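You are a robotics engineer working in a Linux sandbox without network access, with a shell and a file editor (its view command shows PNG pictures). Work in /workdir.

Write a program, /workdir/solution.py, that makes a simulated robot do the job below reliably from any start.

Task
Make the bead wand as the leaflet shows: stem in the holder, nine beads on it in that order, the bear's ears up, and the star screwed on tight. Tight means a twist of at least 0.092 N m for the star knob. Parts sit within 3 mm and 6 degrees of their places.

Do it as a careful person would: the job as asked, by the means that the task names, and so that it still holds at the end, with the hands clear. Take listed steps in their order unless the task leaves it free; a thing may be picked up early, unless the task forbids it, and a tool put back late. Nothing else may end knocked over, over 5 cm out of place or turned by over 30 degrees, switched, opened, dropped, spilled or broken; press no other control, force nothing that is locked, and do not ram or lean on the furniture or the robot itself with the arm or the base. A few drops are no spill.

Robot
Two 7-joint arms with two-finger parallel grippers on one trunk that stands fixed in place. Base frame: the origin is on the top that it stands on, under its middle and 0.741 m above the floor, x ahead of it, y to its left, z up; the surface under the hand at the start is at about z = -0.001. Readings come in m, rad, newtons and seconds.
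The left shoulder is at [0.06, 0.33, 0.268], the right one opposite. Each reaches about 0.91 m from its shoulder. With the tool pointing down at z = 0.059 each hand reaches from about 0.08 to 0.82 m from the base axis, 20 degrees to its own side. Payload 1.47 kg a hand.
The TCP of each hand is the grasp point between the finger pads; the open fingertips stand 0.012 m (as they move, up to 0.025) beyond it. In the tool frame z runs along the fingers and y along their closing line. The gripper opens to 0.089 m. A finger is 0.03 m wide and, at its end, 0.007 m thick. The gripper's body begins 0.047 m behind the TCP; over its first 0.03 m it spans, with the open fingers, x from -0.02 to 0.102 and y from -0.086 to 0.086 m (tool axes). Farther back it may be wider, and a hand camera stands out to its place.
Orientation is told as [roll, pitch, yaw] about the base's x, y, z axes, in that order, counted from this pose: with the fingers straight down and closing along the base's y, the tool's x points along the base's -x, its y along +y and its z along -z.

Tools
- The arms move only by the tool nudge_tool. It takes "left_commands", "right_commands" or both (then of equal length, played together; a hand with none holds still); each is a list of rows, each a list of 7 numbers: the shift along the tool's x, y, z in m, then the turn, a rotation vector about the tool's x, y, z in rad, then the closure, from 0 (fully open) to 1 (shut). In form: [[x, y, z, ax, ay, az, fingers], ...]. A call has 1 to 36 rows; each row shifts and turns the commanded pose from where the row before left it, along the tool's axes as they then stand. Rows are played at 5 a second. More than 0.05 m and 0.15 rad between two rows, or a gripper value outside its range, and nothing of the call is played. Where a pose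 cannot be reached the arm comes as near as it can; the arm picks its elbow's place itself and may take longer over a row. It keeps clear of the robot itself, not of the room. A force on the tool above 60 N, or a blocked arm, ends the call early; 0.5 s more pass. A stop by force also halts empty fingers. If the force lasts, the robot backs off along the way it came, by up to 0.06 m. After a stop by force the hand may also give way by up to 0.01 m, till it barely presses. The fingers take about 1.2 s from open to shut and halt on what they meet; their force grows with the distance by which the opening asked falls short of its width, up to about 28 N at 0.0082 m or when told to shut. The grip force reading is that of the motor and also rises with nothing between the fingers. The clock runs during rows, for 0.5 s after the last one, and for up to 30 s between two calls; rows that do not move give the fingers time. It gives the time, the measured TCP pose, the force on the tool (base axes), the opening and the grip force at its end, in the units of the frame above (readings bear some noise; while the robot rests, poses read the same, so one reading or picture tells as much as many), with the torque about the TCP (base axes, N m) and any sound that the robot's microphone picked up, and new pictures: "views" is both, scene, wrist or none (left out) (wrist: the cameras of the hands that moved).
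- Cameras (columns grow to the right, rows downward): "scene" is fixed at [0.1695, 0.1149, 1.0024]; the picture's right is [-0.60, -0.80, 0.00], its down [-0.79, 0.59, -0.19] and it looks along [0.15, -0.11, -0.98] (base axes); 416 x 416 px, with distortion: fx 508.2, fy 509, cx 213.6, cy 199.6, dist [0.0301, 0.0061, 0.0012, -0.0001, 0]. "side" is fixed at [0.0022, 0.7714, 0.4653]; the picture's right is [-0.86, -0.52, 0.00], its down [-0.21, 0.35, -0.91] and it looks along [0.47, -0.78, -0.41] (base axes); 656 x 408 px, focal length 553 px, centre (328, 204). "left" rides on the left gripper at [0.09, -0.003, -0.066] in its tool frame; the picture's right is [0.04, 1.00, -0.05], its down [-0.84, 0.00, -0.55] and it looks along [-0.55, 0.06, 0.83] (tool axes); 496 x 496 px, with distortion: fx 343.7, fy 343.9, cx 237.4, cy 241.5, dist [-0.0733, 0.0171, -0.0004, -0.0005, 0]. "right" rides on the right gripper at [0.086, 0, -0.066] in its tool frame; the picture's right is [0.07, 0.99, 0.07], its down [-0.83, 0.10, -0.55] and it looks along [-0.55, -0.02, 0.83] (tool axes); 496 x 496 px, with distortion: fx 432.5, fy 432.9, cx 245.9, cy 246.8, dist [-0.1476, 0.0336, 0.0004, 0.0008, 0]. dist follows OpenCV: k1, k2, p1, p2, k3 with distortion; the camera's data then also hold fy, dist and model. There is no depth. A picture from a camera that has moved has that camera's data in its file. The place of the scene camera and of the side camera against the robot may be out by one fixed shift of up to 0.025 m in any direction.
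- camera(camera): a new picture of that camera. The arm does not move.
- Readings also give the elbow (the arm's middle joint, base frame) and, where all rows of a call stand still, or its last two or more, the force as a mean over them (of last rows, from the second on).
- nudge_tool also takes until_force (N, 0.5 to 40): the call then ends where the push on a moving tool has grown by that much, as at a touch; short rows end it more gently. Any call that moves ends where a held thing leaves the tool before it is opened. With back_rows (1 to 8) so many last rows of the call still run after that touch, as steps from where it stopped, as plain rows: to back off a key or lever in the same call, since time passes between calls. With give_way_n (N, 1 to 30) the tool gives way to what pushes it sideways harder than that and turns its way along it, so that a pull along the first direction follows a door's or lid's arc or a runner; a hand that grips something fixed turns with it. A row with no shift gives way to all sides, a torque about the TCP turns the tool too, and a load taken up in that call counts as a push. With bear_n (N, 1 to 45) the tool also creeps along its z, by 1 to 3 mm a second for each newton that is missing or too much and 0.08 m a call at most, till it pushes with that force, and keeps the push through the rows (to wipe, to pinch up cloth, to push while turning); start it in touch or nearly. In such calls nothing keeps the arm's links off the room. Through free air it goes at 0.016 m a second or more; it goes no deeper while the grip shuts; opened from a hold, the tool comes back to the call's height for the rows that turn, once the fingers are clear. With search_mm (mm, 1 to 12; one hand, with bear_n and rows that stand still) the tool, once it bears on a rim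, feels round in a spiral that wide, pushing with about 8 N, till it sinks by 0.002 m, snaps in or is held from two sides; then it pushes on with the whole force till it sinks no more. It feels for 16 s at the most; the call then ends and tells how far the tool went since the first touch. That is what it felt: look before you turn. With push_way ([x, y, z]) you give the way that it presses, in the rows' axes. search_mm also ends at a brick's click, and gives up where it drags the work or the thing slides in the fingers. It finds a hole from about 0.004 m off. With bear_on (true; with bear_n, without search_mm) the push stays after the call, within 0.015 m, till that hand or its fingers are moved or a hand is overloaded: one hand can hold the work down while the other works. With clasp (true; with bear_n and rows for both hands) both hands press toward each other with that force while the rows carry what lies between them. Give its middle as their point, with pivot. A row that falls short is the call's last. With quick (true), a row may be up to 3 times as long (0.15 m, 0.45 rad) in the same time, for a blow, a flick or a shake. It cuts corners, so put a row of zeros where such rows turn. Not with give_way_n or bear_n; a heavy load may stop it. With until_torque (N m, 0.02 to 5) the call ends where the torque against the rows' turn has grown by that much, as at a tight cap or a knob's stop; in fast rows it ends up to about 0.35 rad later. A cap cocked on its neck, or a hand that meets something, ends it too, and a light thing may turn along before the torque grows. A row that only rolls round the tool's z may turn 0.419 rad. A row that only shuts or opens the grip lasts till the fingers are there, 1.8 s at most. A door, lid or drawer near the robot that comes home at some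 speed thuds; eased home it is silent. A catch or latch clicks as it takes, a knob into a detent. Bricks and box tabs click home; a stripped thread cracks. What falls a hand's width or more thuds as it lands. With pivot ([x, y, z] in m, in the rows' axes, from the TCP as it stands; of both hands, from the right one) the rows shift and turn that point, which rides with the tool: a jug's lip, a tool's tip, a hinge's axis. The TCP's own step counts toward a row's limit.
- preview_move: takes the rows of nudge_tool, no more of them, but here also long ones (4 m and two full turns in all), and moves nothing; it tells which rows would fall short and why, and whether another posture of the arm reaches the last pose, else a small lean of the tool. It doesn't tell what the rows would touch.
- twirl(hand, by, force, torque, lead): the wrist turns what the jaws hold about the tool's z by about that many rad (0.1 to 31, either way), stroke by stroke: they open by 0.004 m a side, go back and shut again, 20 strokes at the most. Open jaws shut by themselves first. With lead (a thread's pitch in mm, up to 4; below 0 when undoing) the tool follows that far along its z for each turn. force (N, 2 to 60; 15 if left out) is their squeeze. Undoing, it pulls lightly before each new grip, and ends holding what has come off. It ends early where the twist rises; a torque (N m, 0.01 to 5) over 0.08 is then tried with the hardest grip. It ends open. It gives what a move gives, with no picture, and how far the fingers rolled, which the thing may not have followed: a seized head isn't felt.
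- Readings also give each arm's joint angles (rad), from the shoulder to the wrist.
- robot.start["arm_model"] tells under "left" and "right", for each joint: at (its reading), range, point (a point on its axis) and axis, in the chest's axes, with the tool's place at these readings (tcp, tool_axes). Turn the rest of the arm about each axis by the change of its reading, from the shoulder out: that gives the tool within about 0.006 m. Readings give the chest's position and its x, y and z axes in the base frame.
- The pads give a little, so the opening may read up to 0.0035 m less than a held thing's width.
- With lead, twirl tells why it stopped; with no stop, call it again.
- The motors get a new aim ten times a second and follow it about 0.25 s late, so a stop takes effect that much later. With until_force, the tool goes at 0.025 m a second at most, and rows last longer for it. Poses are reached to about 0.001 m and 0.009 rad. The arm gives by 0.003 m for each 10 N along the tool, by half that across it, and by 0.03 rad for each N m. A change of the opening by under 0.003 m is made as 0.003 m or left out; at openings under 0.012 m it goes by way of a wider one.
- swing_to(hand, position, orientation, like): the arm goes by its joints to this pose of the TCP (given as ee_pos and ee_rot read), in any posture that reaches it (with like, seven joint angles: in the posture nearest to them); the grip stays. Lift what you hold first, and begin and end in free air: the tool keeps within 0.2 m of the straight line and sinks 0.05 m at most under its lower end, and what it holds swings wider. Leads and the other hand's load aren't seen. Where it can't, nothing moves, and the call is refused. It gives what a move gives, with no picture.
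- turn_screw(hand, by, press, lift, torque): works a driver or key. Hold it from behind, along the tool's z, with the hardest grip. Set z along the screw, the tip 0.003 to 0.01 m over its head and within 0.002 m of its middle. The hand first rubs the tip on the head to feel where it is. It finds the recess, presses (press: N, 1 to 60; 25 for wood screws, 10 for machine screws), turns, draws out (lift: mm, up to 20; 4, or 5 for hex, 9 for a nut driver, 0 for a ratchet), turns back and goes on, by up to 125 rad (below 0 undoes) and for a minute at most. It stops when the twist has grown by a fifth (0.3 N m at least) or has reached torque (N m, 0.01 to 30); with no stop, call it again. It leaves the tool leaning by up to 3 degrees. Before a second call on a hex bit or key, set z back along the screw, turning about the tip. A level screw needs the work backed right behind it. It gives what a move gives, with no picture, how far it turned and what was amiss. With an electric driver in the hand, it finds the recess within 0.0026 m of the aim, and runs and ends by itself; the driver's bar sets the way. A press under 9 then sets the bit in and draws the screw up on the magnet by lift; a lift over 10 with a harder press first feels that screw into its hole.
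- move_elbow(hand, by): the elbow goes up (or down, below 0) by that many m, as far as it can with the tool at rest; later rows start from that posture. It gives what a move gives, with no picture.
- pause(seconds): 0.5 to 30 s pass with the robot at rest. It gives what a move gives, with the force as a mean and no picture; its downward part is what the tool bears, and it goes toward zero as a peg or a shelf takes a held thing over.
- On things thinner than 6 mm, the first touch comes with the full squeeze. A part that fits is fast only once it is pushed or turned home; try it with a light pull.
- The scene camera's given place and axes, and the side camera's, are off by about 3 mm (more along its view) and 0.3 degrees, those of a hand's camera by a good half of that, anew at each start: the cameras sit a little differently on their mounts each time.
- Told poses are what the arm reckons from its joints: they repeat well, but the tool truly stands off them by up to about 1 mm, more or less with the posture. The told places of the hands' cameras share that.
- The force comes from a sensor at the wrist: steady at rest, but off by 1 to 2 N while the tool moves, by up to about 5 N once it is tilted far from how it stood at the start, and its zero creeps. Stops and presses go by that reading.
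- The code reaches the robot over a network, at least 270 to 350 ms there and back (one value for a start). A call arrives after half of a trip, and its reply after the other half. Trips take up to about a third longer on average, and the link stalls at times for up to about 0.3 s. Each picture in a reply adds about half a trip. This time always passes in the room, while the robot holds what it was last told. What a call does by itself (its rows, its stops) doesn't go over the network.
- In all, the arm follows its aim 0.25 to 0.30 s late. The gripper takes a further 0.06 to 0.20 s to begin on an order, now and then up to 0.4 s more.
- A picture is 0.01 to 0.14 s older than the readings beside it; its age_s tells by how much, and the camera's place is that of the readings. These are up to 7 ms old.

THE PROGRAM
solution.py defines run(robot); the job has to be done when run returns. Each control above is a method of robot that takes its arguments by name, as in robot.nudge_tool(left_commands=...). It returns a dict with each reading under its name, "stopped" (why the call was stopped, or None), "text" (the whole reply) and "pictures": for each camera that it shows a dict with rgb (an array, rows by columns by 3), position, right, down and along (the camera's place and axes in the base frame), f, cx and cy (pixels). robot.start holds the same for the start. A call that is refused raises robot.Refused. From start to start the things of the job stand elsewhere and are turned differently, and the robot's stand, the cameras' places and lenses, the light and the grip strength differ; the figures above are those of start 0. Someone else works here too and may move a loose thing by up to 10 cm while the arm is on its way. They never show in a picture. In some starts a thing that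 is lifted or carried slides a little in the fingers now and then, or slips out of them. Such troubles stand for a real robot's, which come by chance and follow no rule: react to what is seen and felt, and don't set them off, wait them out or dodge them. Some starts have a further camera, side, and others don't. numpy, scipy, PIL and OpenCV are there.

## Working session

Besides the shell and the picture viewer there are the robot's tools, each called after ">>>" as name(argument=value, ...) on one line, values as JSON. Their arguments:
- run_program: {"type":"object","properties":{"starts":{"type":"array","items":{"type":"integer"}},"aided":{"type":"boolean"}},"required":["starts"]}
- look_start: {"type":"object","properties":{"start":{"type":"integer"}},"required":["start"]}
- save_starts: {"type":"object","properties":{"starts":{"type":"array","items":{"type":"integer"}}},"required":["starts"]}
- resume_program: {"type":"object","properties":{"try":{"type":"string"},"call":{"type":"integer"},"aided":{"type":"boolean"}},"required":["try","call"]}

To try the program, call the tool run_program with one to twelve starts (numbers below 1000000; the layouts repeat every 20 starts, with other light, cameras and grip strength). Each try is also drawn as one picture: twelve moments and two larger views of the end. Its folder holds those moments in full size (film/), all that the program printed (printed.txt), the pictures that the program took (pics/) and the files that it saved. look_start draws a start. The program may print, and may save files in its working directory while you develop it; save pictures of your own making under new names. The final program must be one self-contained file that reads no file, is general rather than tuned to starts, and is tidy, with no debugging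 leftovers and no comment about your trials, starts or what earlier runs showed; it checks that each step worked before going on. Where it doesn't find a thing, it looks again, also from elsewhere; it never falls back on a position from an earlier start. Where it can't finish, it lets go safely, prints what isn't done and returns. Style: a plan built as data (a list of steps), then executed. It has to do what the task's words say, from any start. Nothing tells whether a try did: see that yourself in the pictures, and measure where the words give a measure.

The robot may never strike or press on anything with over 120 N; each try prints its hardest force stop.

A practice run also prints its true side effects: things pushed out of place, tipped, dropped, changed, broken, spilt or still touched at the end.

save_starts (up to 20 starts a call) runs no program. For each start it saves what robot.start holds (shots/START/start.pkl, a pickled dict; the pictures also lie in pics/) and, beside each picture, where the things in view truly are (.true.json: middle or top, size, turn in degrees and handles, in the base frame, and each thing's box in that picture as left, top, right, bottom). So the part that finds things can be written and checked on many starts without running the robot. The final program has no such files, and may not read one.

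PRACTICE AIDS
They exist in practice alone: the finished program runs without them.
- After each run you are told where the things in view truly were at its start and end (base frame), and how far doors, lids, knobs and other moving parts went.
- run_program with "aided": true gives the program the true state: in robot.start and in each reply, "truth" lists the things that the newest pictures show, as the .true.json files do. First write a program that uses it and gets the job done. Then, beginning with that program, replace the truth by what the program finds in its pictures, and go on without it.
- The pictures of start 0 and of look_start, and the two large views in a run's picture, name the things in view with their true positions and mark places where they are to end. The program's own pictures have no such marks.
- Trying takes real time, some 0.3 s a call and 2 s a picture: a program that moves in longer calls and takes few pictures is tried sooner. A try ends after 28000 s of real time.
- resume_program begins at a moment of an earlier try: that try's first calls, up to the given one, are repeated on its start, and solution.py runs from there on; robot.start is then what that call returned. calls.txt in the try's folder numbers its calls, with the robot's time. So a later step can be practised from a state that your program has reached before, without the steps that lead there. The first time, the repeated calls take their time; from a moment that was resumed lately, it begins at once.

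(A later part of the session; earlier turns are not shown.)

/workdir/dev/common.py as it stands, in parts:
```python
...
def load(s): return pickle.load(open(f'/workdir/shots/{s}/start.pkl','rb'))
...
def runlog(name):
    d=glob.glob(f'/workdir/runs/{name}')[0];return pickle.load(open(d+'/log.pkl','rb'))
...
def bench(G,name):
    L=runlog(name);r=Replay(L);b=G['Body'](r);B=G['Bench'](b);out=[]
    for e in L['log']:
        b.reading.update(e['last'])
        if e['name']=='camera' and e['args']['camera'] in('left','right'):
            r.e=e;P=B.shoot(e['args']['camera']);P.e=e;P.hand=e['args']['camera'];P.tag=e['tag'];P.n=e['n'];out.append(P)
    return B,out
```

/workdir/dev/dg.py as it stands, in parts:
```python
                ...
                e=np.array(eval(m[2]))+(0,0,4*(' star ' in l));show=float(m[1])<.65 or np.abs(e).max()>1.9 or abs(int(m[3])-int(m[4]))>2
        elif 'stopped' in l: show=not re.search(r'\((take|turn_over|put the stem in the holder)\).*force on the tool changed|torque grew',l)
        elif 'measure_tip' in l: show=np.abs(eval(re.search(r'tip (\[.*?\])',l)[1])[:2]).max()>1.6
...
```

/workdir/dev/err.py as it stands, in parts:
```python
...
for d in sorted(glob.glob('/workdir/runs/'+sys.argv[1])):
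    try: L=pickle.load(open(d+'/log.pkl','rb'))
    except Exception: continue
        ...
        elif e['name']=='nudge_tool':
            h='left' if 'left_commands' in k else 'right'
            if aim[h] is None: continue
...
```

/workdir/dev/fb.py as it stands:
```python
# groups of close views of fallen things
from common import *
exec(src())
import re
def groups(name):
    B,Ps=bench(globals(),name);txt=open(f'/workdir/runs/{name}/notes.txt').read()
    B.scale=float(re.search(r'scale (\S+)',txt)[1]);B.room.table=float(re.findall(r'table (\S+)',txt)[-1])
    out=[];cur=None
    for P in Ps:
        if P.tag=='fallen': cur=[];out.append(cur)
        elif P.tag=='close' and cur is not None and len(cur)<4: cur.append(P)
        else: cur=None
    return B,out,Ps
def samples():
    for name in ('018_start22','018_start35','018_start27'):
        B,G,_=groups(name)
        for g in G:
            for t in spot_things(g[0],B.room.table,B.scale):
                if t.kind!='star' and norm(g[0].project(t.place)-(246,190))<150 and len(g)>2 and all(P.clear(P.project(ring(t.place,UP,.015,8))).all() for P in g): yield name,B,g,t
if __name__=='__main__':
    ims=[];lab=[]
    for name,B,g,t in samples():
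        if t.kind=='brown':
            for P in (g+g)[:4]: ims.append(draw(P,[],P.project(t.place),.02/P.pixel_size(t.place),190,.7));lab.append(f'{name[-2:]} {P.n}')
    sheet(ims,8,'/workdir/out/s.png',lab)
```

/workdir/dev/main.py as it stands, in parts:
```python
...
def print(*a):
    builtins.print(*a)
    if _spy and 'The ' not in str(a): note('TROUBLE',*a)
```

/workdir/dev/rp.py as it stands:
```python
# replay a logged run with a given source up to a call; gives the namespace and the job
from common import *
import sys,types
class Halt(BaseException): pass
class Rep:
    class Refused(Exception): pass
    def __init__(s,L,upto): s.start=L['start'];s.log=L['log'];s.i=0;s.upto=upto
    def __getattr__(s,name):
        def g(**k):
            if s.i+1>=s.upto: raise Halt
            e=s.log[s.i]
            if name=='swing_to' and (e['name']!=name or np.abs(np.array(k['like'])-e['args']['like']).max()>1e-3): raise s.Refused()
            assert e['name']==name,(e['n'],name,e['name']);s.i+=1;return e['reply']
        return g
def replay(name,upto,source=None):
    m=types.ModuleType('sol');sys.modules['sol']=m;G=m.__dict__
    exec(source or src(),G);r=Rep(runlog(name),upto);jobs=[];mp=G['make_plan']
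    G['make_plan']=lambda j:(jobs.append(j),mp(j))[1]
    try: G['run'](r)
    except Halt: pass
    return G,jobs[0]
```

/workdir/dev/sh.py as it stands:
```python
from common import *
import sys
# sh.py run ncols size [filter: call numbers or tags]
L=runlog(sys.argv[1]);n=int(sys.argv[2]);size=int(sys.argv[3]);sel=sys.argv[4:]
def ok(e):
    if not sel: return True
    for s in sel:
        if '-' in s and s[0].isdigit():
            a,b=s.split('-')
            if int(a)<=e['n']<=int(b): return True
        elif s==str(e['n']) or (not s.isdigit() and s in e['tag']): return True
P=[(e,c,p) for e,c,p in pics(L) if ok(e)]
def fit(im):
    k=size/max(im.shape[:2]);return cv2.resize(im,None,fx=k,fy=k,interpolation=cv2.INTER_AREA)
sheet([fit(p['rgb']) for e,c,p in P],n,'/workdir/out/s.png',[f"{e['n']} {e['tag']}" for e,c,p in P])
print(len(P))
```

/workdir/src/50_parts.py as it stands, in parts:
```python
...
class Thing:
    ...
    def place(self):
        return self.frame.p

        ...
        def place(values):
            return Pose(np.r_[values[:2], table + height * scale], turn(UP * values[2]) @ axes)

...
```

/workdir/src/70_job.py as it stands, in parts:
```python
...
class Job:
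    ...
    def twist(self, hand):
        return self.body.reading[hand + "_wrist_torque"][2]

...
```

```bash
cd /workdir/dev && python - <<'E'
from fb import *
L=runlog('019_start38');last=None
for e in L['log']:
    T=[(t['centre'],t['yaw']) for t in e['reply'].get('truth') or [] if 'red' in t['name']]
    if T and T!=last: print(e['n'],e['tag'],T);last=T
from rp import replay
G,J=replay('019_start38',23)
print([(t.kind,t.place[:2].round(3).tolist()) for t in J.bench.things])
for d in glob.glob('/workdir/runs/01[679]*'):
    L=pickle.load(open(d+'/log.pkl','rb'))
    for a,e in zip(L['log'],L['log'][1:]):
        if 'torque grew' in (e['reply']['stopped'] or ''):
            h='left' if 'left_commands' in e['args'] else 'right';print(d[-2:],round(e['last'][h+'_wrist_torque'][2]-a['last'][h+'_wrist_torque'][2],2),end='; ')
E
python sh.py 019_start38 4 380 1-22
```

```text
1 read_leaflet [([0.287, 0.077, -0.001], -75.0)]
39 put the stem in the holder [([0.335, 0.072, -0.001], -119.0)]
[('pink', [0.172, -0.188]), ('pink', [0.373, 0.224]), ('blue', [0.208, 0.238]), ('red', [0.286, 0.078]), ('green', [0.312, 0.032]), ('brown', [0.086, -0.157]), ('purple', [0.147, -0.1]), ('yellow', [0.16, -0.389]), ('orange', [0.142, -0.308]), ('white', [0.28, -0.229])]
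27 0.02; 27 0.0; 27 0.02; t2 0.0; t6 0.0; 10 -0.01; 15 0.01; 16 0.0; 22 0.0; 22 0.01; t5 -0.01; 19 -0.01; 12 0.0; 11 0.01; 11 -0.01; 13 0.0; t7 0.0; t8 -0.01; t1 0.0; t9 0.01; 17 -0.01; 14 0.0; 9
```

View /workdir/out/s.png

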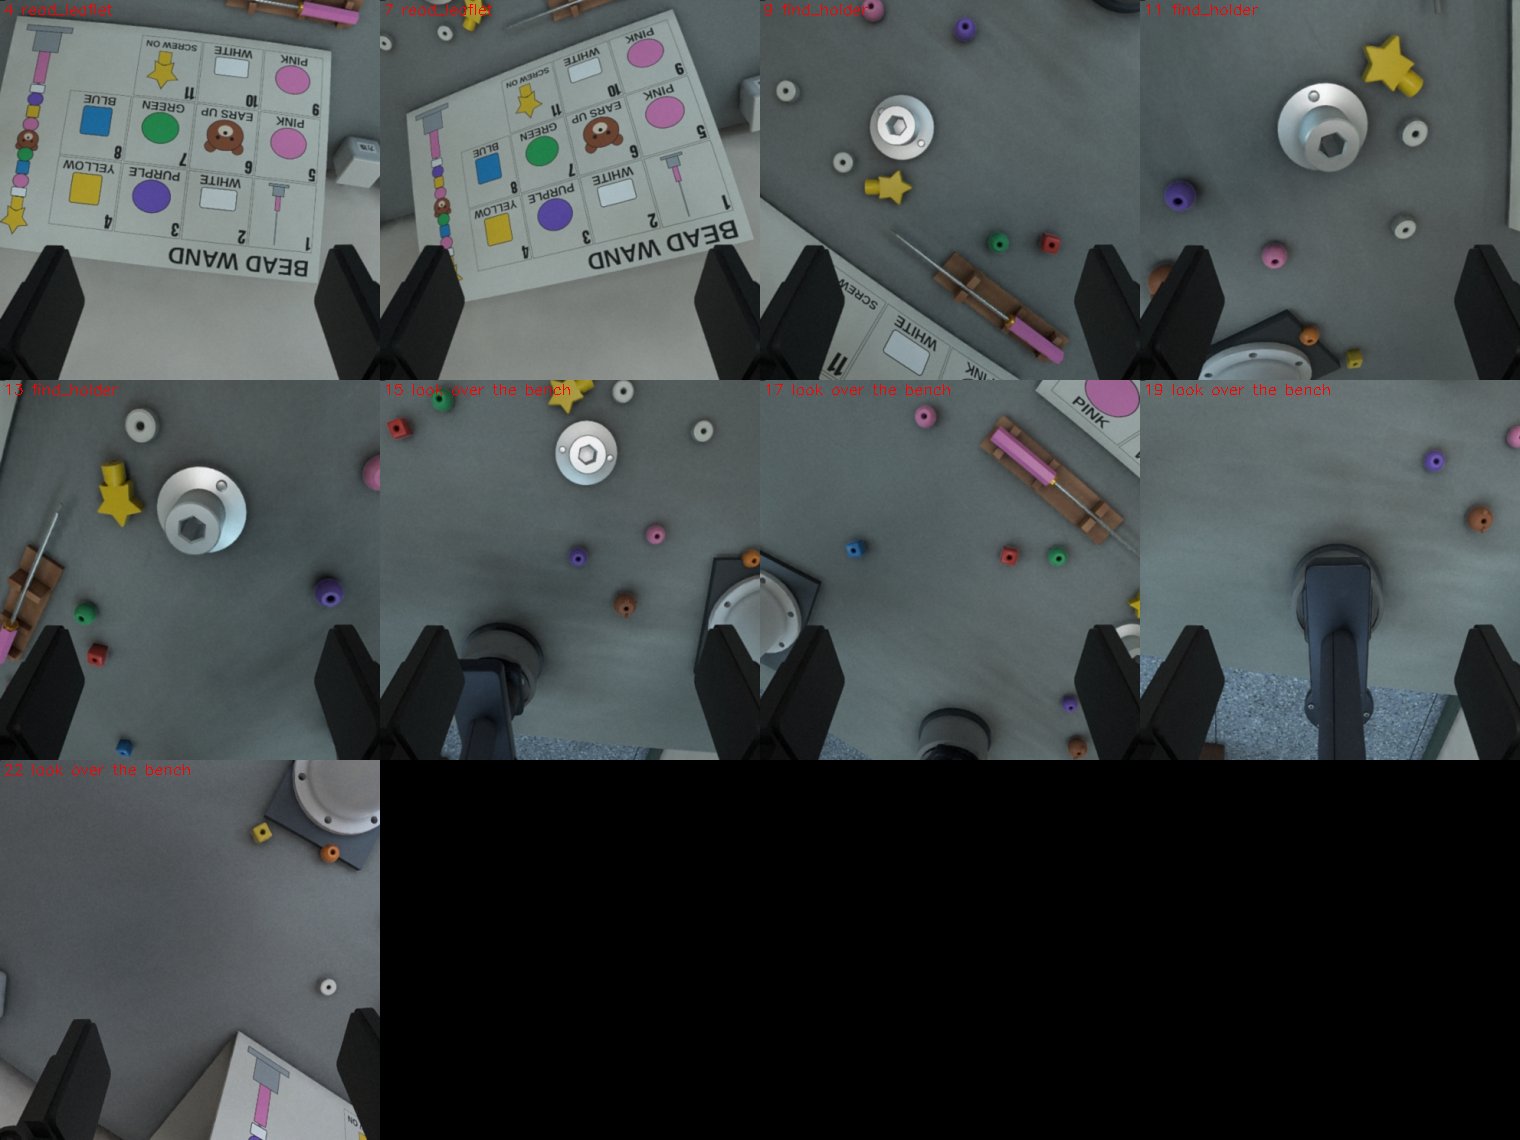

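```bash
cd /workdir; wc -l src/*.py dev/*.py; cat src/10_base.py src/20_arm.py
```

```text
   127 src/10_base.py
   135 src/20_arm.py
   359 src/30_motion.py
   197 src/40_picture.py
   499 src/50_parts.py
   330 src/60_bench.py
   469 src/70_job.py
    57 src/80_plan.py
    12 dev/cal.py
    35 dev/cal2.py
    35 dev/common.py
    16 dev/dg.py
     4 dev/ed.py
    26 dev/err.py
    26 dev/ex1.py
    20 dev/ex10.py
    18 dev/ex11.py
    32 dev/ex2.py
    17 dev/ex3.py
    47 dev/ex4.py
    10 dev/ex5.py
    32 dev/ex6.py
    68 dev/ex7.py
    23 dev/ex8.py
    10 dev/ex9.py
    25 dev/fb.py
    22 dev/hb.py
    31 dev/hooks.py
    10 dev/lg.py
    73 dev/lib0.py
    42 dev/main.py
    27 dev/map.py
    14 dev/mont.py
    15 dev/ov.py
    21 dev/rp.py
    25 dev/sf.py
    16 dev/sh.py
    12 dev/sheet.py
    10 dev/t10.py
    23 dev/t2.py
    17 dev/t3.py
    11 dev/t4.py
    22 dev/t5.py
    13 dev/t6.py
    29 dev/t7.py
    14 dev/t8.py
    13 dev/t9.py
     9 dev/tv.py
    12 dev/why.py
    37 dev/world.py
  3147 total
"""Builds the bead wand: stem into the holder, beads in the leaflet's order, star screwed tight.

Lengths are in metres, angles in radians, and places in the robot's base frame unless said otherwise.
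"""
import contextlib
import copy
import itertools
from dataclasses import dataclass

import cv2
import numpy as np
from scipy import ndimage, optimize
from scipy.spatial.transform import Rotation

# ------------------------------------------------------------------------------------------------
# Geometry
# ------------------------------------------------------------------------------------------------

EX, EY, UP = np.eye(3)
FINGERS_DOWN = np.diag([-1.0, 1.0, -1.0])
HANDS = ("left", "right")
OTHER = {"left": "right", "right": "left"}


class Trouble(Exception):
    """A step, or one attempt at it, did not work."""


def norm(v):
    return np.linalg.norm(v, axis=-1)


def unit(v):
    v = np.asarray(v, float)
    return v / np.maximum(norm(v), 1e-12)[..., None]


def level(v):
    return np.asarray(v, float) * (1, 1, 0)


def heading(angle):
    return np.stack([np.cos(angle), np.sin(angle), np.zeros_like(angle, float)], -1)


def bearing(v):
    return float(np.arctan2(v[1], v[0]))


def wrap(angle, period=2 * np.pi):
    return (angle + period / 2) % period - period / 2


def turn(vector):
    return Rotation.from_rotvec(vector).as_matrix()


def turn_vector(matrix):
    return Rotation.from_matrix(matrix).as_rotvec()


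def turn_onto(first, second):
    """The shortest turn that takes one direction into another."""
    across = np.cross(first, second)
    return turn(unit(across + 1e-10 * EX) * np.arctan2(norm(across), first @ second))


def slanted(angle, slant):
    """The direction that leans from the vertical by `slant`, toward a bearing."""
    return UP * np.cos(slant) + heading(angle) * np.sin(slant)


def bearings(count):
    return np.arange(count) * 2 * np.pi / count


def attitude(yaw, lean=0.0):
    """Tool axes with a level closing line; a lean above 0 brings the camera over the fingertips."""
    return turn(UP * yaw) @ turn(EY * lean) @ FINGERS_DOWN


def ring(centre, axis, radius, count=48):
    """Points on a circle about an axis."""
    first = unit(np.cross(axis, EX if abs(axis[0]) < 0.8 else EY))
    angles = bearings(count)[:, None]
    return centre + radius * (np.cos(angles) * first + np.sin(angles) * np.cross(axis, first))


def meet(origins, directions):
    """The point nearest to several lines of sight, and its largest distance from any of them."""
    origins, directions = np.asarray(origins), np.asarray(directions)
    across = np.eye(3) - directions[:, :, None] * directions[:, None, :]
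    point = np.linalg.lstsq(across.sum(0), np.einsum("nij,nj->i", across, origins), rcond=None)[0]
    return point, norm(np.einsum("nij,nj->ni", across, point - origins)).max()


@dataclass
class Pose:
    """A place p and axes R (as columns)."""
    p: np.ndarray
    R: np.ndarray

    def __matmul__(self, other):
        return Pose(self.out(other.p), self.R @ other.R)

    def inverse(self):
        return Pose(-self.R.T @ self.p, self.R.T)

    def out(self, points):
        return np.asarray(points) @ self.R.T + self.p

    def into(self, points):
        return (np.asarray(points) - self.p) @ self.R

    def shifted(self, by):
        return Pose(self.p + by, self.R)

    def turned(self, vector, about):
        spin = turn(vector)
        return Pose(about + spin @ (self.p - about), spin @ self.R)


def pose_with(local, at, axes):
    """The pose with these axes whose own point `local` lies at `at`."""
    return Pose(np.asarray(at) - axes @ np.asarray(local), axes)


# ------------------------------------------------------------------------------------------------
# The robot's body
# ------------------------------------------------------------------------------------------------

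FULL_OPENING = 0.089
FINGER_HALF_WIDTH = 0.016
FINGER_CORNER = 0.0035
PALM = -0.047


def fingertip(opening):
    """How far the fingertips stand beyond the TCP; they swing on links as the jaws open."""
    return -0.0297 + np.sqrt(0.055 ** 2 - (opening / 2 - 0.009) ** 2)


def chain(start, end, radius, count):
    """Balls (x, y, z, radius) in a row."""
    return np.column_stack([np.linspace(start, end, count), np.broadcast_to(radius, count)])


def hand_balls(opening):
    """The gripper with its camera, without the fingers' blades, as balls in tool axes."""
    half, tip = opening / 2, fingertip(opening)
    balls = [chain((0.045, 0, -0.116), (0.078, 0, -0.092), 0.010, 3),
             chain((0.094, 0, -0.080), (0.094, 0, -0.080), 0.023, 1),
             chain((-0.043, 0, -0.092), (-0.043, 0, -0.110), 0.024, 2),
             chain((0, 0, -0.165), (0, 0.045, -0.165), (0.042, 0.013), 2),
             chain((0, -0.016, -0.130), (0, 0.016, -0.130), 0.039, 2),
             chain((0, -0.022, -0.100), (0, 0.022, -0.100), 0.035, 3),
             chain((0, -0.028, -0.069), (0, 0.028, -0.069), 0.029, 3)]
    for side in (-1, 1):
        knuckle = (0, side * (0.046 + 0.7 * half), -0.046 - 0.5 * half)
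        balls.append(chain(knuckle, (0, side * (half + 0.011), tip - 0.046), 0.015, 3))
    return np.vstack(balls)


def finger_balls(opening):
    """The fingers' blades as small balls in tool axes."""
    half, tip = opening / 2, fingertip(opening)
    edge = FINGER_HALF_WIDTH - FINGER_CORNER
    balls = []
    for side in (-1, 1):
        y = side * (half + FINGER_CORNER)
        balls.append(chain((-edge, y, tip - FINGER_CORNER), (edge, y, tip - FINGER_CORNER), FINGER_CORNER, 5))
        for back in (0.012, 0.022, 0.033):
            balls.append(chain((-edge, y, tip - back), (edge, y, tip - back), 0.004, 2))
            balls.append(chain((-0.003, side * (half + 0.006), tip - back),
                               (0.003, side * (half + 0.006), tip - back), 0.006, 2))
    return np.vstack(balls)


class Arm:
    """Kinematics and rough shape of one arm; every method takes many postures at once."""

    def __init__(self, model, chest):
        self.home = np.array(model["at"])
        self.limits = np.array(model["range"])
        self.points = chest.out(model["point"])
        self.axes = unit(model["axis"]) @ chest.R.T
        self.tool = chest @ Pose(np.array(model["tcp"]), turn(turn_vector(np.array(model["tool_axes"]).T)))
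        self.cross = np.array([np.cross(np.eye(3), axis) for axis in self.axes])
        self.shoulder = self.points[0]
        shoulder, _, top, elbow, wrist, _, flange = self.points
        side2, side4, side6 = self.axes[[1, 3, 5]] * np.sign(self.axes[0, 2])  # the arms mirror each other
        upper = unit(top - shoulder)
        fore = self.axes[4] * np.sign(self.axes[4] @ (wrist - elbow))
        back = -self.tool.R[:, 2]
        self.links = [
            chain(shoulder, shoulder + 0.06 * side2, 0.062, 2),
            np.vstack([chain(shoulder + 0.09 * side2, shoulder + 0.09 * side2 + 0.15 * upper, 0.052, 4),
                       chain(shoulder + 0.05 * side2 + 0.16 * upper, shoulder + 0.17 * upper, 0.054, 2)]),
            np.vstack([chain(shoulder + 0.23 * upper, elbow, 0.056, 3),
                       chain(elbow + 0.015 * side4, elbow - 0.05 * side4, 0.052, 2)]),
            np.vstack([chain(elbow - 0.09 * side4, wrist - 0.21 * fore - 0.085 * side4, 0.048, 4),
                       chain(wrist - 0.205 * fore - 0.04 * side4, wrist - 0.20 * fore, 0.05, 2)]),
            np.vstack([chain(wrist - 0.15 * fore, wrist - 0.05 * fore - 0.035 * side6, 0.045, 3),
                       chain(wrist - 0.05 * side6, wrist, 0.044, 2)]),
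            np.vstack([chain(wrist + 0.05 * side6, flange + 0.14 * back + 0.005 * side6, 0.045, 3),
                       chain(flange + 0.09 * back, flange + 0.045 * back, 0.043, 2)])]

    def frames(self, q):
        """Turn and shift of each link from where it is at home."""
        change = np.atleast_2d(q) - self.home
        spin, shift = np.broadcast_to(np.eye(3), (len(change), 3, 3)), np.zeros((len(change), 3))
        result = []
        for angle, cross, point in zip(change.T, self.cross, self.points):
            own = (np.eye(3) + np.sin(angle)[:, None, None] * cross
                   + (1 - np.cos(angle))[:, None, None] * (cross @ cross))
            anchor = spin @ point + shift
            spin = spin @ own
            shift = anchor - spin @ point
            result.append((spin, shift))
        return result

    def tool_at(self, frames):
        spin, shift = frames[-1]
        return spin @ self.tool.p + shift, spin @ self.tool.R

    def pose(self, q):
        place, axes = self.tool_at(self.frames(q))
        return Pose(place[0], axes[0])

    def solve(self, places, axes, seeds, rounds=40):
        """Postures near the seeds that put the tool at these poses, and which of them do."""
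        q = np.array(seeds, float)
        places, axes = np.broadcast_to(places, (len(q), 3)), np.broadcast_to(axes, (len(q), 3, 3))
        busy = np.arange(len(q))
        for _ in range(rounds):
            frames = self.frames(q[busy])
            place, has = self.tool_at(frames)
            miss = np.hstack([places[busy] - place, 0.3 * turn_vector(axes[busy] @ has.transpose(0, 2, 1))])
            columns = []
            for (spin, shift), axis, point in zip(frames, self.axes, self.points):
                columns.append(np.hstack([np.cross(spin @ axis, place - spin @ point - shift), 0.3 * spin @ axis]))
            off = norm(miss) > 1e-4
            busy, miss, jacobian = busy[off], miss[off], np.stack(columns, 1)[off]
            if not len(busy):
                break
            normal = jacobian.transpose(0, 2, 1) @ jacobian + 2e-4 * np.eye(6)
            step = (jacobian @ np.linalg.solve(normal, miss[..., None]))[..., 0]
            step *= np.minimum(1, 0.5 / np.abs(step).max(1, keepdims=True))
            q[busy] = np.clip(q[busy] + step, self.limits[:, 0] + 0.08, self.limits[:, 1] - 0.08)
        return q, ~np.isin(np.arange(len(q)), busy)

    def shape(self, q, *in_tool):
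        """Balls of the six links, then those given in tool axes: one array (posture, ball, 4) for each."""
        frames = self.frames(q)
        place, axes = self.tool_at(frames)
        placed = []
        for balls, (spin, shift) in zip([*self.links, *in_tool], frames[:6] + [(axes, place)] * len(in_tool)):
            centres = balls[:, :3] @ spin.transpose(0, 2, 1) + shift[:, None]
            placed.append(np.dstack([centres, np.broadcast_to(balls[:, 3], centres.shape[:2])]))
        return placed
```

```bash
cd /workdir; cat src/30_motion.py src/40_picture.py
```

```text
# ------------------------------------------------------------------------------------------------
# Obstacles and motion
# ------------------------------------------------------------------------------------------------

JOINT_WEIGHTS = np.array([1.0, 1.2, 0.9, 1.0, 0.5, 0.6, 0.3])
TIGHTEST = 0.007         # how much of its room to spare a hand gives up where there is no other way


@dataclass
class Solid:
    """A convex body bounded by planes."""
    normals: np.ndarray
    points: np.ndarray

    def distance(self, points):
        normals = unit(self.normals)
        return (points @ normals.T - (normals * self.points).sum(1)).max(-1)


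@dataclass
class Capsule:
    start: np.ndarray
    end: np.ndarray
    radius: float

    def distance(self, points):
        along, offset = np.subtract(self.end, self.start), points - np.asarray(self.start)
        share = np.clip(offset @ along / max(along @ along, 1e-12), 0, 1)
        return norm(offset - share[..., None] * along) - self.radius


@dataclass
class Post:
    """An upright cylinder, given by the middle of its top."""
    top: np.ndarray
    radius: float

    def distance(self, points):
        out, above = norm(level(points - self.top)) - self.radius, points[..., 2] - self.top[2]
        return np.hypot(np.maximum(out, 0), np.maximum(above, 0)) + np.minimum(np.maximum(out, above), 0)


def box(frame, low, high):
    return Solid(np.vstack([-frame.R.T, frame.R.T]), frame.out([low] * 3 + [high] * 3))


def gaps(first, second):
    """The least distance between two sets of balls, for each posture."""
    a, b = first[..., :3], second[..., :3]
    square = (a * a).sum(-1)[..., None] + (b * b).sum(-1)[:, None] - 2 * a @ b.transpose(0, 2, 1)
    return (np.sqrt(np.maximum(square, 0)) - first[:, :, None, 3] - second[:, None, :, 3]).min((1, 2))


class Room:
    """What the arms have to keep clear of: the table, large things, and small things by name."""

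    def __init__(self, shoulders):
        self.table = 0.0
        self.large = {}
        self.small = {}
        self.trunk = [Capsule((0, 0, 0.12), (-0.16, 0, 0.74), 0.025), Post(UP * 0.06, 0.056), Post(UP * 0.1, 0.04),
                      box(Pose(np.zeros(3), np.eye(3)), (-0.13, -0.028, 0.087), (0.075, 0.028, 0.11)),
                      Capsule((-0.16, 0, 0.78), (-0.08, 0, 0.92), 0.09)]
        self.columns = [Capsule(level(at), at, 0.05) for at in shoulders]
        self.columns += [Post(level(at) + UP * 0.025, 0.066) for at in shoulders]

    @staticmethod
    def gap(balls, things):
        result = np.full(len(balls), 1.0)
        for thing in things:
            result = np.minimum(result, (thing.distance(balls[..., :3]) - balls[..., 3]).min(1))
        return result

    def height(self, balls):
        return (balls[..., 2] - balls[..., 3]).min(1) - self.table

    def things(self, but=()):
        return [*self.large.values(), *self.trunk, *self.columns,
                *(thing for name, thing in self.small.items() if name not in but)]

    def hand_slack(self, hand, fingers):
        """Room to spare round a hand in free air."""
        balls = np.hstack([hand, fingers])
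        return np.minimum(self.gap(balls, self.things()), self.height(balls)) - 0.015

    def work_slack(self, hand, fingers, working_on):
        """Room to spare round a hand at work on some things; its fingers may come close to all others."""
        others = self.things(working_on)
        return np.min([2 * (self.gap(hand, others) - 0.006), 2 * (self.height(hand) - 0.006),
                       15 * self.gap(hand, self.things()), 3 * (self.gap(fingers, others) - 0.001)], 0)


@dataclass
class Way:
    """One way for a hand to do something: its poses in turn, of which the first lies in free air."""
    hand: str
    poses: list
    opening: float
    cost: float = 0.0
    note: object = None
    posture: np.ndarray = None

    def resembles(self, other):
        apart = self.poses[-1].inverse() @ other.poses[-1]
        return self.hand == other.hand and norm(apart.p) < 0.02 and norm(turn_vector(apart.R)) < 0.45


class Body:
    """The robot: its readings, and moves that keep clear of the room. One arm rests while the other works."""

    def __init__(self, robot):
        self.robot = robot
        self.reading = dict(robot.start)
        chest = Pose(np.array(self.reading["chest position"]), np.array(self.reading["chest axes"]).T)
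        self.arms = {hand: Arm(self.reading["arm_model"][hand], chest) for hand in HANDS}
        self.room = Room([arm.shoulder for arm in self.arms.values()])
        self.aim = {hand: self.pose(hand) for hand in HANDS}
        self.closure = {hand: 0.0 for hand in HANDS}
        self.load = {hand: np.zeros((0, 4)) for hand in HANDS}
        self.rest = {hand: self.posture(hand) for hand in HANDS}
        self.way, self.failed = None, []
        self.chance = np.random.default_rng(0)

    def pose(self, hand):
        axes = Rotation.from_euler("xyz", self.reading[hand + "_ee_rot"]).as_matrix() @ FINGERS_DOWN
        return Pose(np.array(self.reading[hand + "_ee_pos"]), axes)

    def posture(self, hand):
        return np.array(self.reading[hand + "_joint angles"])

    def opening(self, hand):
        return float(np.clip(self.reading[hand + "_opening"], 0, FULL_OPENING))

    def shape(self, hand, postures, opening):
        return self.arms[hand].shape(postures, hand_balls(opening), self.tips(hand, opening))

    def arm_slack(self, hand, postures, opening, other_posture):
        """Room to spare round the arm's links, and between the hand and the robot's own parts."""
        *links, palm, fingers = self.shape(hand, postures, opening)
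        idle = np.hstack(self.shape(OTHER[hand], other_posture, self.opening(OTHER[hand])))
        moving, outer, gripper = np.hstack(links[1:]), np.hstack(links[3:]), np.hstack([palm, fingers[:, ::3]])
        room = self.room
        return np.min([room.gap(moving, room.large.values()) - 0.025,
                       room.gap(moving, room.trunk) - 0.02,
                       room.gap(outer, [*room.small.values(), *room.columns]) - 0.012,
                       room.height(moving) - 0.02,
                       gaps(np.hstack([moving, gripper]), idle) - 0.03,
                       gaps(np.hstack([*links[4:], gripper]), np.hstack(links[:2])) - 0.012,
                       gaps(gripper, np.hstack(links[2:5])) - 0.012], 0)

    def tips(self, hand, opening):
        return np.vstack([self.load[hand], finger_balls(opening)])

    def slack(self, hand, postures):
        """Room to spare on the way through free air: for the arm, and for the hand."""
        opening = self.opening(hand)
        *_, palm, fingers = self.shape(hand, postures, opening)
        return np.column_stack([self.arm_slack(hand, postures, opening, self.posture(OTHER[hand])),
                                self.room.hand_slack(palm, fingers)])

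    def seeds(self, hand, places, axes):
        """A likely posture for each pose, from which to look for the true one."""
        arm, count = self.arms[hand], len(places)
        wrist = places - 0.25 * axes[:, :, 2] - arm.shoulder
        toward = np.arctan2(wrist[:, 1], wrist[:, 0]) * arm.axes[0, 2]
        swivel = self.chance.normal(0, 0.6, count)
        q = np.column_stack([toward - swivel, np.zeros(count), swivel, np.full(count, 2.1),
                             self.chance.normal(0, 0.9, count), np.full(count, 1.0), np.zeros(count)])
        has = arm.tool_at(arm.frames(q))[1]
        roll = turn_vector(has.transpose(0, 2, 1) @ axes)[:, 2] * np.sign(arm.axes[6] @ arm.tool.R[:, 2])
        q[:, 6] = wrap(roll + self.chance.normal(0, 0.5, count))
        return q

    def weigh(self, ways, working_on=None, tries=12):
        """Those ways that an arm can go, each with its best posture, the best first."""
        ways, good = sorted(ways, key=lambda way: way.cost), []
        for first in range(0, len(ways), 64):
            if len(good) >= 4 and ways[first].cost > good[0].cost:
                break
            for way in ways[first:first + 64]:
                way.cost += self.hand_cost(way, working_on) + 4 * sum(map(way.resembles, self.failed))
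            for hand in HANDS:
                own = [way for way in ways[first:first + 64] if way.hand == hand and np.isfinite(way.cost)]
                good += self.with_postures(hand, own, tries) if own else []
            good.sort(key=lambda way: way.cost)
        return good

    def hand_cost(self, way, working_on):
        def placed(balls, poses):
            return np.array([np.column_stack([pose.out(balls[:, :3]), balls[:, 3]]) for pose in poses])

        palm = placed(hand_balls(way.opening), way.poses)
        free = self.room.hand_slack(palm[:1], placed(self.tips(way.hand, way.opening), way.poses[:1]))[0]
        spare = free
        if working_on is not None and free > -TIGHTEST:
            spare = self.room.work_slack(palm, placed(finger_balls(way.opening), way.poses), working_on).min()
        lack = max(0.0, -free, -spare) / TIGHTEST
        return np.inf if lack >= 1 else 3 * max(0.0, 1 - spare / 0.02) + 25 * np.sqrt(lack)

    def with_postures(self, hand, ways, tries):
        arm, now = self.arms[hand], self.posture(hand)
        owner = np.repeat(np.arange(len(ways)), tries)
        places = np.array([[pose.p for pose in way.poses] for way in ways])
        axes = np.array([[pose.R for pose in way.poses] for way in ways])
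        q = self.seeds(hand, places[owner, 0], axes[owner, 0])
        q[::tries] = now
        first, strain = None, np.zeros(len(q))
        for step in range(places.shape[1]):
            before = q
            q, kept = arm.solve(places[owner, step], axes[owner, step], q)
            first = q if step == 0 else first
            if step:
                kept &= np.abs(q - before)[:, :6].max(1) < 1.0
            if not kept.any():
                return []
            spare = np.full(len(q), -1.0)
            spare[kept] = self.arm_slack(hand, q[kept], ways[0].opening, self.rest[OTHER[hand]])
            to_limit = np.minimum(q - arm.limits[:, 0], arm.limits[:, 1] - q).min(1)
            strain = np.maximum(strain, 2 * np.maximum(0, 1 - spare / 0.025) + 2 * np.maximum(0, 1 - to_limit / 0.35)
                                + np.maximum(0, 1 - np.abs(q[:, 5]) / 0.3) + 3 * np.maximum(0, 0.9 - q[:, 3])
                                + np.maximum(0, np.abs(q[:, 2]) - 1.0) + np.maximum(0, -0.9 - q[:, 1]))
            q, first, strain, owner = (values[spare >= 0] for values in (q, first, strain, owner))
            if not len(q):
                return []
        cost = strain + 0.25 * norm((first - now) * JOINT_WEIGHTS)
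        result = []
        for index in np.unique(owner):
            best = np.argmin(np.where(owner == index, cost, np.inf))
            ways[index].cost += cost[best]
            ways[index].posture = first[best]
            result.append(ways[index])
        return result

    def route(self, hand, goal):
        """Postures that lead to the goal with nothing in the way, or None."""
        arm, start = self.arms[hand], self.posture(hand)
        lack = np.minimum(self.slack(hand, [start, goal]), 0)

        def free(a, b):
            """Where the start or the goal lacks room, the way may lack some too, but only near there."""
            postures = np.linspace(a, b, int(norm((b - a) * JOINT_WEIGHTS) / 0.02) + 2)
            near = np.clip(1.2 - norm((postures[:, None] - [start, goal]) * JOINT_WEIGHTS) / 0.6, 0, 1)
            return np.all(self.slack(hand, postures) >= (near[..., None] * lack).min(1) - 0.002)

        if free(start, goal):
            return [goal]
        for spread in (0.25, 0.5, 0.9):
            nodes = start + (goal - start) * np.clip(self.chance.uniform(-0.3, 1.3, (300, 1)), 0, 1)
            nodes = np.clip(nodes + self.chance.normal(0, spread, nodes.shape) * self.chance.uniform(0.3, 1, (300, 1)),
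                            arm.limits[:, 0] + 0.15, arm.limits[:, 1] - 0.15)
            nodes = np.vstack([start, nodes[self.slack(hand, nodes).min(1) > 0.01][:90], goal])
            length = norm((nodes[:, None] - nodes) * JOINT_WEIGHTS) + 0.3
            came, gone = {0: None}, {0: 0.0}
            for _ in range(250):
                reached = list(gone)
                score = np.array([gone[i] for i in reached])[:, None] + length[reached] + 1.3 * length[:, -1]
                score[:, reached] = np.inf
                row, to = np.unravel_index(np.argmin(score), score.shape)
                at = reached[row]
                if not free(nodes[at], nodes[to]):
                    length[at, to] += 3.0
                    continue
                came[to], gone[to] = at, gone[at] + length[at, to]
                if to == len(nodes) - 1:
                    path = []
                    while to:
                        path, to = [nodes[to], *path], came[to]
                    return path
        return None

    def swing(self, hand, goal, splits=3):
        """Goes straight to a posture, in shorter legs where the tool would stray too far for one."""
        arm, start = self.arms[hand], self.posture(hand)
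        track = arm.tool_at(arm.frames(np.linspace(start, goal, 15)))[0]
        strays = (norm(track - np.linspace(track[0], track[-1], 15)).max() > 0.15
                  or track[:, 2].min() < min(track[0, 2], track[-1, 2]) - 0.035)
        if not (strays and splits):
            pose = arm.pose(goal)
            angles = Rotation.from_matrix(pose.R @ FINGERS_DOWN).as_euler("xyz")
            try:
                self.reading.update(self.robot.swing_to(hand=hand, position=pose.p.tolist(),
                                                        orientation=angles.tolist(), like=goal.tolist()))
                self.aim[hand] = self.pose(hand) if self.reading["stopped"] else pose
                return self.went_through()
            except self.robot.Refused:
                if not splits:
                    return False
        return self.swing(hand, (start + goal) / 2, splits - 1) and self.swing(hand, goal, splits - 1)

    def went_through(self):
        if self.reading["stopped"]:
            raise Trouble(self.reading["stopped"])
        return True

    def travel(self, hand, goal):
        path = self.route(hand, goal)
        return bool(path) and all(self.swing(hand, posture) for posture in path)

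    def choose_rests(self):
        for hand, arm in self.arms.items():
            places = [arm.shoulder + (ahead, 0, up) for ahead in (0.2, 0.26) for up in (0.08, 0.14)]
            ways = [Way(hand, [Pose(place, attitude(0))], FULL_OPENING, 10 * place[0]) for place in places]
            self.rest[hand] = next((way.posture for way in self.weigh(ways, tries=24)), self.rest[hand])

    def park(self, hand):
        if np.abs(self.posture(hand) - self.rest[hand]).max() > 0.1 and not self.travel(hand, self.rest[hand]):
            raise Trouble(f"no free way for the {hand} arm to its resting place")

    def begin(self, ways, what, working_on=None, suits=None):
        """Picks the best of the ways that suit, and brings its hand to that way's first pose."""
        for way in itertools.islice(filter(suits, self.weigh(ways, working_on)), 6):
            self.park(OTHER[way.hand])
            if not len(self.load[way.hand]) and abs(way.opening - self.opening(way.hand)) > 0.002:
                self.grip(way.hand, way.opening)
            self.way = way
            if self.travel(way.hand, way.posture):
                return way
        raise Trouble(f"no free way to {what}")

    def shun_way(self):
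        """Makes ways like the one last begun a later choice."""
        self.failed += filter(None, [self.way])
        self.way = None

    def play(self, hand, rows, **options):
        rows = [[*map(float, row), self.closure[hand]] for row in rows]
        self.reading.update(self.robot.nudge_tool(**{hand + "_commands": rows}, **options))
        for row in rows:
            self.aim[hand] = self.aim[hand] @ Pose(np.array(row[:3]), turn(row[3:6]))
        if self.reading["stopped"] or "bear_n" in options:
            self.aim[hand] = self.pose(hand)
        return self.reading["stopped"]

    def glide(self, hand, goal, step=0.02, spin=0.1, **options):
        """Moves the tool along a straight line; tells why it stopped early, if it did."""
        start = self.aim[hand]
        change = start.inverse() @ goal
        angle = turn_vector(change.R)
        count = int(max(norm(change.p) / step, norm(angle) / spin)) + 1
        rows = [[*(turn(-angle * i / count) @ change.p / count), *(angle / count)] for i in range(count)]
        for first in range(0, count, 36):
            if self.play(hand, rows[first:first + 36], **options):
                break
        return self.reading["stopped"]

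    def move(self, hand, goal, step=0.02):
        for bound in (0.003, 0.005):
            self.glide(hand, goal, step)
            self.went_through()
            if norm(self.pose(hand).p - goal.p) < bound:
                return
            self.aim[hand] = self.pose(hand)
        raise Trouble("the arm fell short of its aim")

    def grip(self, hand, opening):
        self.closure[hand] = float(np.clip(1 - opening / FULL_OPENING, 0, 1))
        self.play(hand, [np.zeros(6)])


# ------------------------------------------------------------------------------------------------
# Pictures
# ------------------------------------------------------------------------------------------------

HUES = {"red": 2, "orange": 24, "brown": 22, "yellow": 47, "green": 147, "blue": 208, "purple": 261, "pink": 336}


class Picture:
    """A picture with its camera, its colours balanced so that the table is a grey of brightness 1."""

    def __init__(self, data, shift=0.0, grey=None):
        self.rgb = np.asarray(data["rgb"], np.float32)
        axes = turn(turn_vector(np.array([data["right"], data["down"], data["along"]], float).T))
        self.camera = Pose(np.array(data["position"], float) + axes @ np.broadcast_to(shift, 3), axes)
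        self.focal = np.array([data["f"], data.get("fy", data["f"])], float)
        self.centre = np.array([data["cx"], data["cy"]], float)
        self.distortion = np.array(data.get("dist", np.zeros(5)), float)
        self.size = np.array(self.rgb.shape[1::-1])
        coarse = self.rgb[::6, ::6].reshape(-1, 3)
        plain = coarse[(coarse.max(1) > 45) & (coarse.min(1) > 0.6 * coarse.max(1))]
        self.grey = np.median(plain if len(plain) else coarse, 0) + 1e-3
        balance = self.grey if grey is None else grey * self.grey.mean() / np.mean(grey)
        self.colour = (self.rgb / balance).astype(np.float32)
        smooth = cv2.GaussianBlur(self.colour, (0, 0), 0.8)
        self.hue, self.saturation, self.value = cv2.split(cv2.cvtColor(smooth, cv2.COLOR_RGB2HSV))
        self.light = self.colour @ np.float32([0.3, 0.59, 0.11])
        self.vivid = (self.saturation > 0.27) & (self.saturation * self.value > 0.2)
        self.hidden = np.zeros(self.light.shape, np.uint8)
        self.tool = None

    def depth(self, points):
        return self.camera.into(points)[..., 2]

    def pixel_size(self, point):
        return self.depth(point) / self.focal[0]

    def project(self, points):
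        seen = self.camera.into(points)
        x, y = np.moveaxis(np.clip(seen[..., :2] / np.maximum(seen[..., 2:], 1e-3), -50, 50), -1, 0)
        k1, k2, p1, p2, k3 = self.distortion
        r2 = np.minimum(x * x + y * y, 1.6)
        gain = 1 + r2 * (k1 + r2 * (k2 + r2 * k3))
        return self.centre + self.focal * np.stack([x * gain + 2 * p1 * x * y + p2 * (r2 + 2 * x * x),
                                                    y * gain + p1 * (r2 + 2 * y * y) + 2 * p2 * x * y], -1)

    def rays(self, pixels):
        pixels = np.asarray(pixels, float)
        flat = cv2.undistortPointsIter(((pixels - self.centre) / self.focal).reshape(-1, 1, 2), np.eye(3),
                                       self.distortion, None, None, (cv2.TERM_CRITERIA_COUNT, 12, 0))[:, 0]
        return unit(np.column_stack([flat, np.ones(len(flat))]) @ self.camera.R.T).reshape(*pixels.shape[:-1], 3)

    def on_plane(self, pixels, point, normal=UP):
        rays = self.rays(pixels)
        return self.camera.p + rays * ((point - self.camera.p) @ normal / (rays @ normal))[..., None]

    def inside(self, pixels, border=0):
        return np.all((pixels >= border) & (pixels <= self.size - 1 - border), -1)

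    def tinted(self, hue, within):
        return self.vivid & (np.abs(wrap(self.hue - hue, 360)) < within)

    def tint(self, hue):
        """How strongly each pixel has this hue, whether lit or in shade."""
        pure = cv2.cvtColor(np.float32([[[hue % 360, 1, 1]]]), cv2.COLOR_HSV2RGB)[0, 0]
        chroma = self.colour - self.colour.mean(2, keepdims=True)
        along = chroma @ unit(pure - pure.mean())
        across = np.sqrt(np.maximum((chroma ** 2).sum(2) - along ** 2, 0))
        return 2 * np.maximum(along - 0.6 * across, 0) / (self.colour.mean(2) + 0.6)

    def cover(self, points, grow=0):
        """The pixels that the hull of these points covers."""
        mask, points = np.zeros_like(self.hidden), points[self.depth(points) > 0.005]
        if len(points):
            hull = cv2.convexHull(np.round(self.project(points)).astype(np.int32))
            cv2.fillConvexPoly(mask, hull, 1)
            cv2.polylines(mask, [hull], True, 1, 1 + 2 * grow)
        return mask

    def hide(self, points, grow=0):
        """Marks the hull of these points as a part of the picture that is not to be read."""
        self.hidden |= self.cover(points, grow)

    def hide_balls(self, balls):
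        for ball in balls[self.depth(balls[:, :3]) > balls[:, 3]]:
            self.hide(ring(ball[:3], unit(ball[:3] - self.camera.p), ball[3], 12))

    def clear(self, pixels, border=2):
        return self.inside(pixels, border) & (sample(self.hidden, pixels) == 0)


def sample(image, pixels):
    if image.ndim == 3:
        return np.stack([sample(image[..., i], pixels) for i in range(image.shape[2])], -1)
    values = ndimage.map_coordinates(image, pixels.reshape(-1, 2).T[::-1], float, order=1, mode="nearest")
    return values.reshape(pixels.shape[:-1])


def walk_round(corners):
    """Even steps round a convex polygon: the side of each, how far along it, and the outward normal."""
    sides = np.roll(corners, -1, 0) - corners
    run = np.r_[0, np.cumsum(norm(sides) + 1e-6)]
    marks = np.linspace(0, run[-1], int(np.clip(run[-1] / 2, 12, 200)), endpoint=False)
    side = np.searchsorted(run, marks, "right") - 1
    return side, ((marks - run[side]) / np.diff(run)[side])[:, None], unit(sides[side][:, ::-1] * (1, -1))


def outline(picture, frame, parts):
    """Points on the outline of a thing made of convex parts, in its own axes, and the normals there."""
    spots = [picture.project(frame.out(part)).astype(np.float32) for part in parts]
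    hulls = [cv2.convexHull(pixels, returnPoints=False)[:, 0] for pixels in spots]
    points, normals = [], []
    for index, (part, pixels, hull) in enumerate(zip(parts, spots, hulls)):
        side, share, outward = walk_round(pixels[hull].astype(float))
        on = part[hull[side]] * (1 - share) + part[np.roll(hull, -1)[side]] * share
        seen = picture.project(frame.out(on))
        kept = picture.clear(seen)
        for other in set(range(len(parts))) - {index}:
            kept &= [cv2.pointPolygonTest(spots[other][hulls[other]], tuple(at), True) < -0.5 for at in seen]
        points.append(on[kept])
        normals.append(outward[kept])
    return np.vstack(points), np.vstack(normals)


def edges_near(image, pixels, normals, reach, contrast):
    """How far out along each normal the nearest strong edge lies, and a weight for it."""
    steps = np.arange(-reach - 1, reach + 1.01, 0.5)
    profile = sample(image, pixels[:, None] + steps[:, None] * normals[:, None])
    fall = (profile[:, :-4] - profile[:, 4:]) / 2
    fall = norm(fall) if image.ndim == 3 else np.maximum(fall, 0)
    peak = np.argmax(fall * (1 - 0.3 * (steps[2:-2] / reach) ** 2), 1)
    crest = fall ** 3 * (np.abs(np.arange(fall.shape[1]) - peak[:, None]) <= 3) + 1e-12
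    return crest @ steps[2:-2] / crest.sum(1), np.minimum(fall[np.arange(len(peak)), peak] / contrast, 1) ** 2


def fit_outlines(views, place, guess, leeway, reaches=(6, 4, 2.5, 2), contrast=0.04, bleed=0.0):
    """Moves a thing until its outlines lie on the edges seen.

    Each view is a picture, an image, and the parts that make an outline. A plain image falls off outward
    across the outline; one in colour just changes there. place(values) is the thing's frame, and edges
    may all lie about `bleed` pixels too far out. Gives the values, and the share of the outlines found.
    """
    guess, leeway = np.r_[guess, 0.0], np.r_[leeway, bleed]
    change, found = np.zeros(len(guess)), 0.0
    for reach in reaches:
        frame, edges = place((guess + change * leeway)[:-1]), []
        for picture, image, parts in views:
            points, normals = outline(picture, frame, parts)
            pixels = picture.project(frame.out(points))
            offset, weight = edges_near(image, pixels, normals, reach, contrast)
            edges.append((picture, points, normals, (pixels * normals).sum(1) + offset, weight))
        weights = np.concatenate([edge[-1] for edge in edges])
        if len(weights) < 10:
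            return guess[:-1], 0.0

        def misses(change):
            values = guess + change * leeway
            frame = place(values[:-1])
            return values[-1] + np.concatenate([(picture.project(frame.out(points)) * normals).sum(1) - goal
                                                for picture, points, normals, goal, _ in edges])

        change = optimize.least_squares(lambda change: np.r_[misses(change) * weights, np.tile(change / 4, 16)],
                                        change, loss="cauchy", f_scale=reach / 4, max_nfev=20).x
        found = np.mean((np.abs(misses(change)) < 1.2) & (weights > 0.3))
    return (guess + change * leeway)[:-1], found


def slab(corners, low, high):
    """A prism over corners (x, y) from one z to another."""
    return np.array([(x, y, z) for x, y in corners for z in (low, high)])


def finger_parts(opening):
    """Pad, blade and back of both fingers, in tool axes."""
    half, tip = opening / 2, fingertip(opening)
    arc = np.linspace(0, np.pi / 2, 4)
    parts = []
    for side in (-1, 1):
        for width, end, corner, inner, outer in ((0.014, tip - 0.0012, 0.003, 0, 0.002),
                                                 (FINGER_HALF_WIDTH, tip, FINGER_CORNER, 0.002, 0.007),
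                                                 (0.01, tip - 0.0067, 0.006, 0.007, 0.0125)):
            rounded = np.column_stack([width - corner + corner * np.cos(arc), end - corner + corner * np.sin(arc)])
            edge = np.vstack([rounded, (width, tip - 0.04)])
            parts.append(slab([*edge, *edge * (-1, 1)], side * (half + inner), side * (half + outer))[:, [0, 2, 1]])
    return parts


def camera_shift(data, mount):
    """How far a hand's camera truly sits from its given place, in its own axes, from the open fingers."""
    picture = Picture(data)
    picture.camera = mount
    tip = fingertip(FULL_OPENING)
    picture.hide(slab(itertools.product((-0.03, 0.016), (-0.1, 0.1)), tip - 0.05, tip - 0.03))
    moved, found = fit_outlines([(picture, -np.sqrt(picture.light), finger_parts(FULL_OPENING))],
                                lambda p: Pose(p, np.eye(3)), np.zeros(3), [0.004] * 3, (14, 10, 6, 3, 2, 2))
    return found, -moved @ mount.R
```

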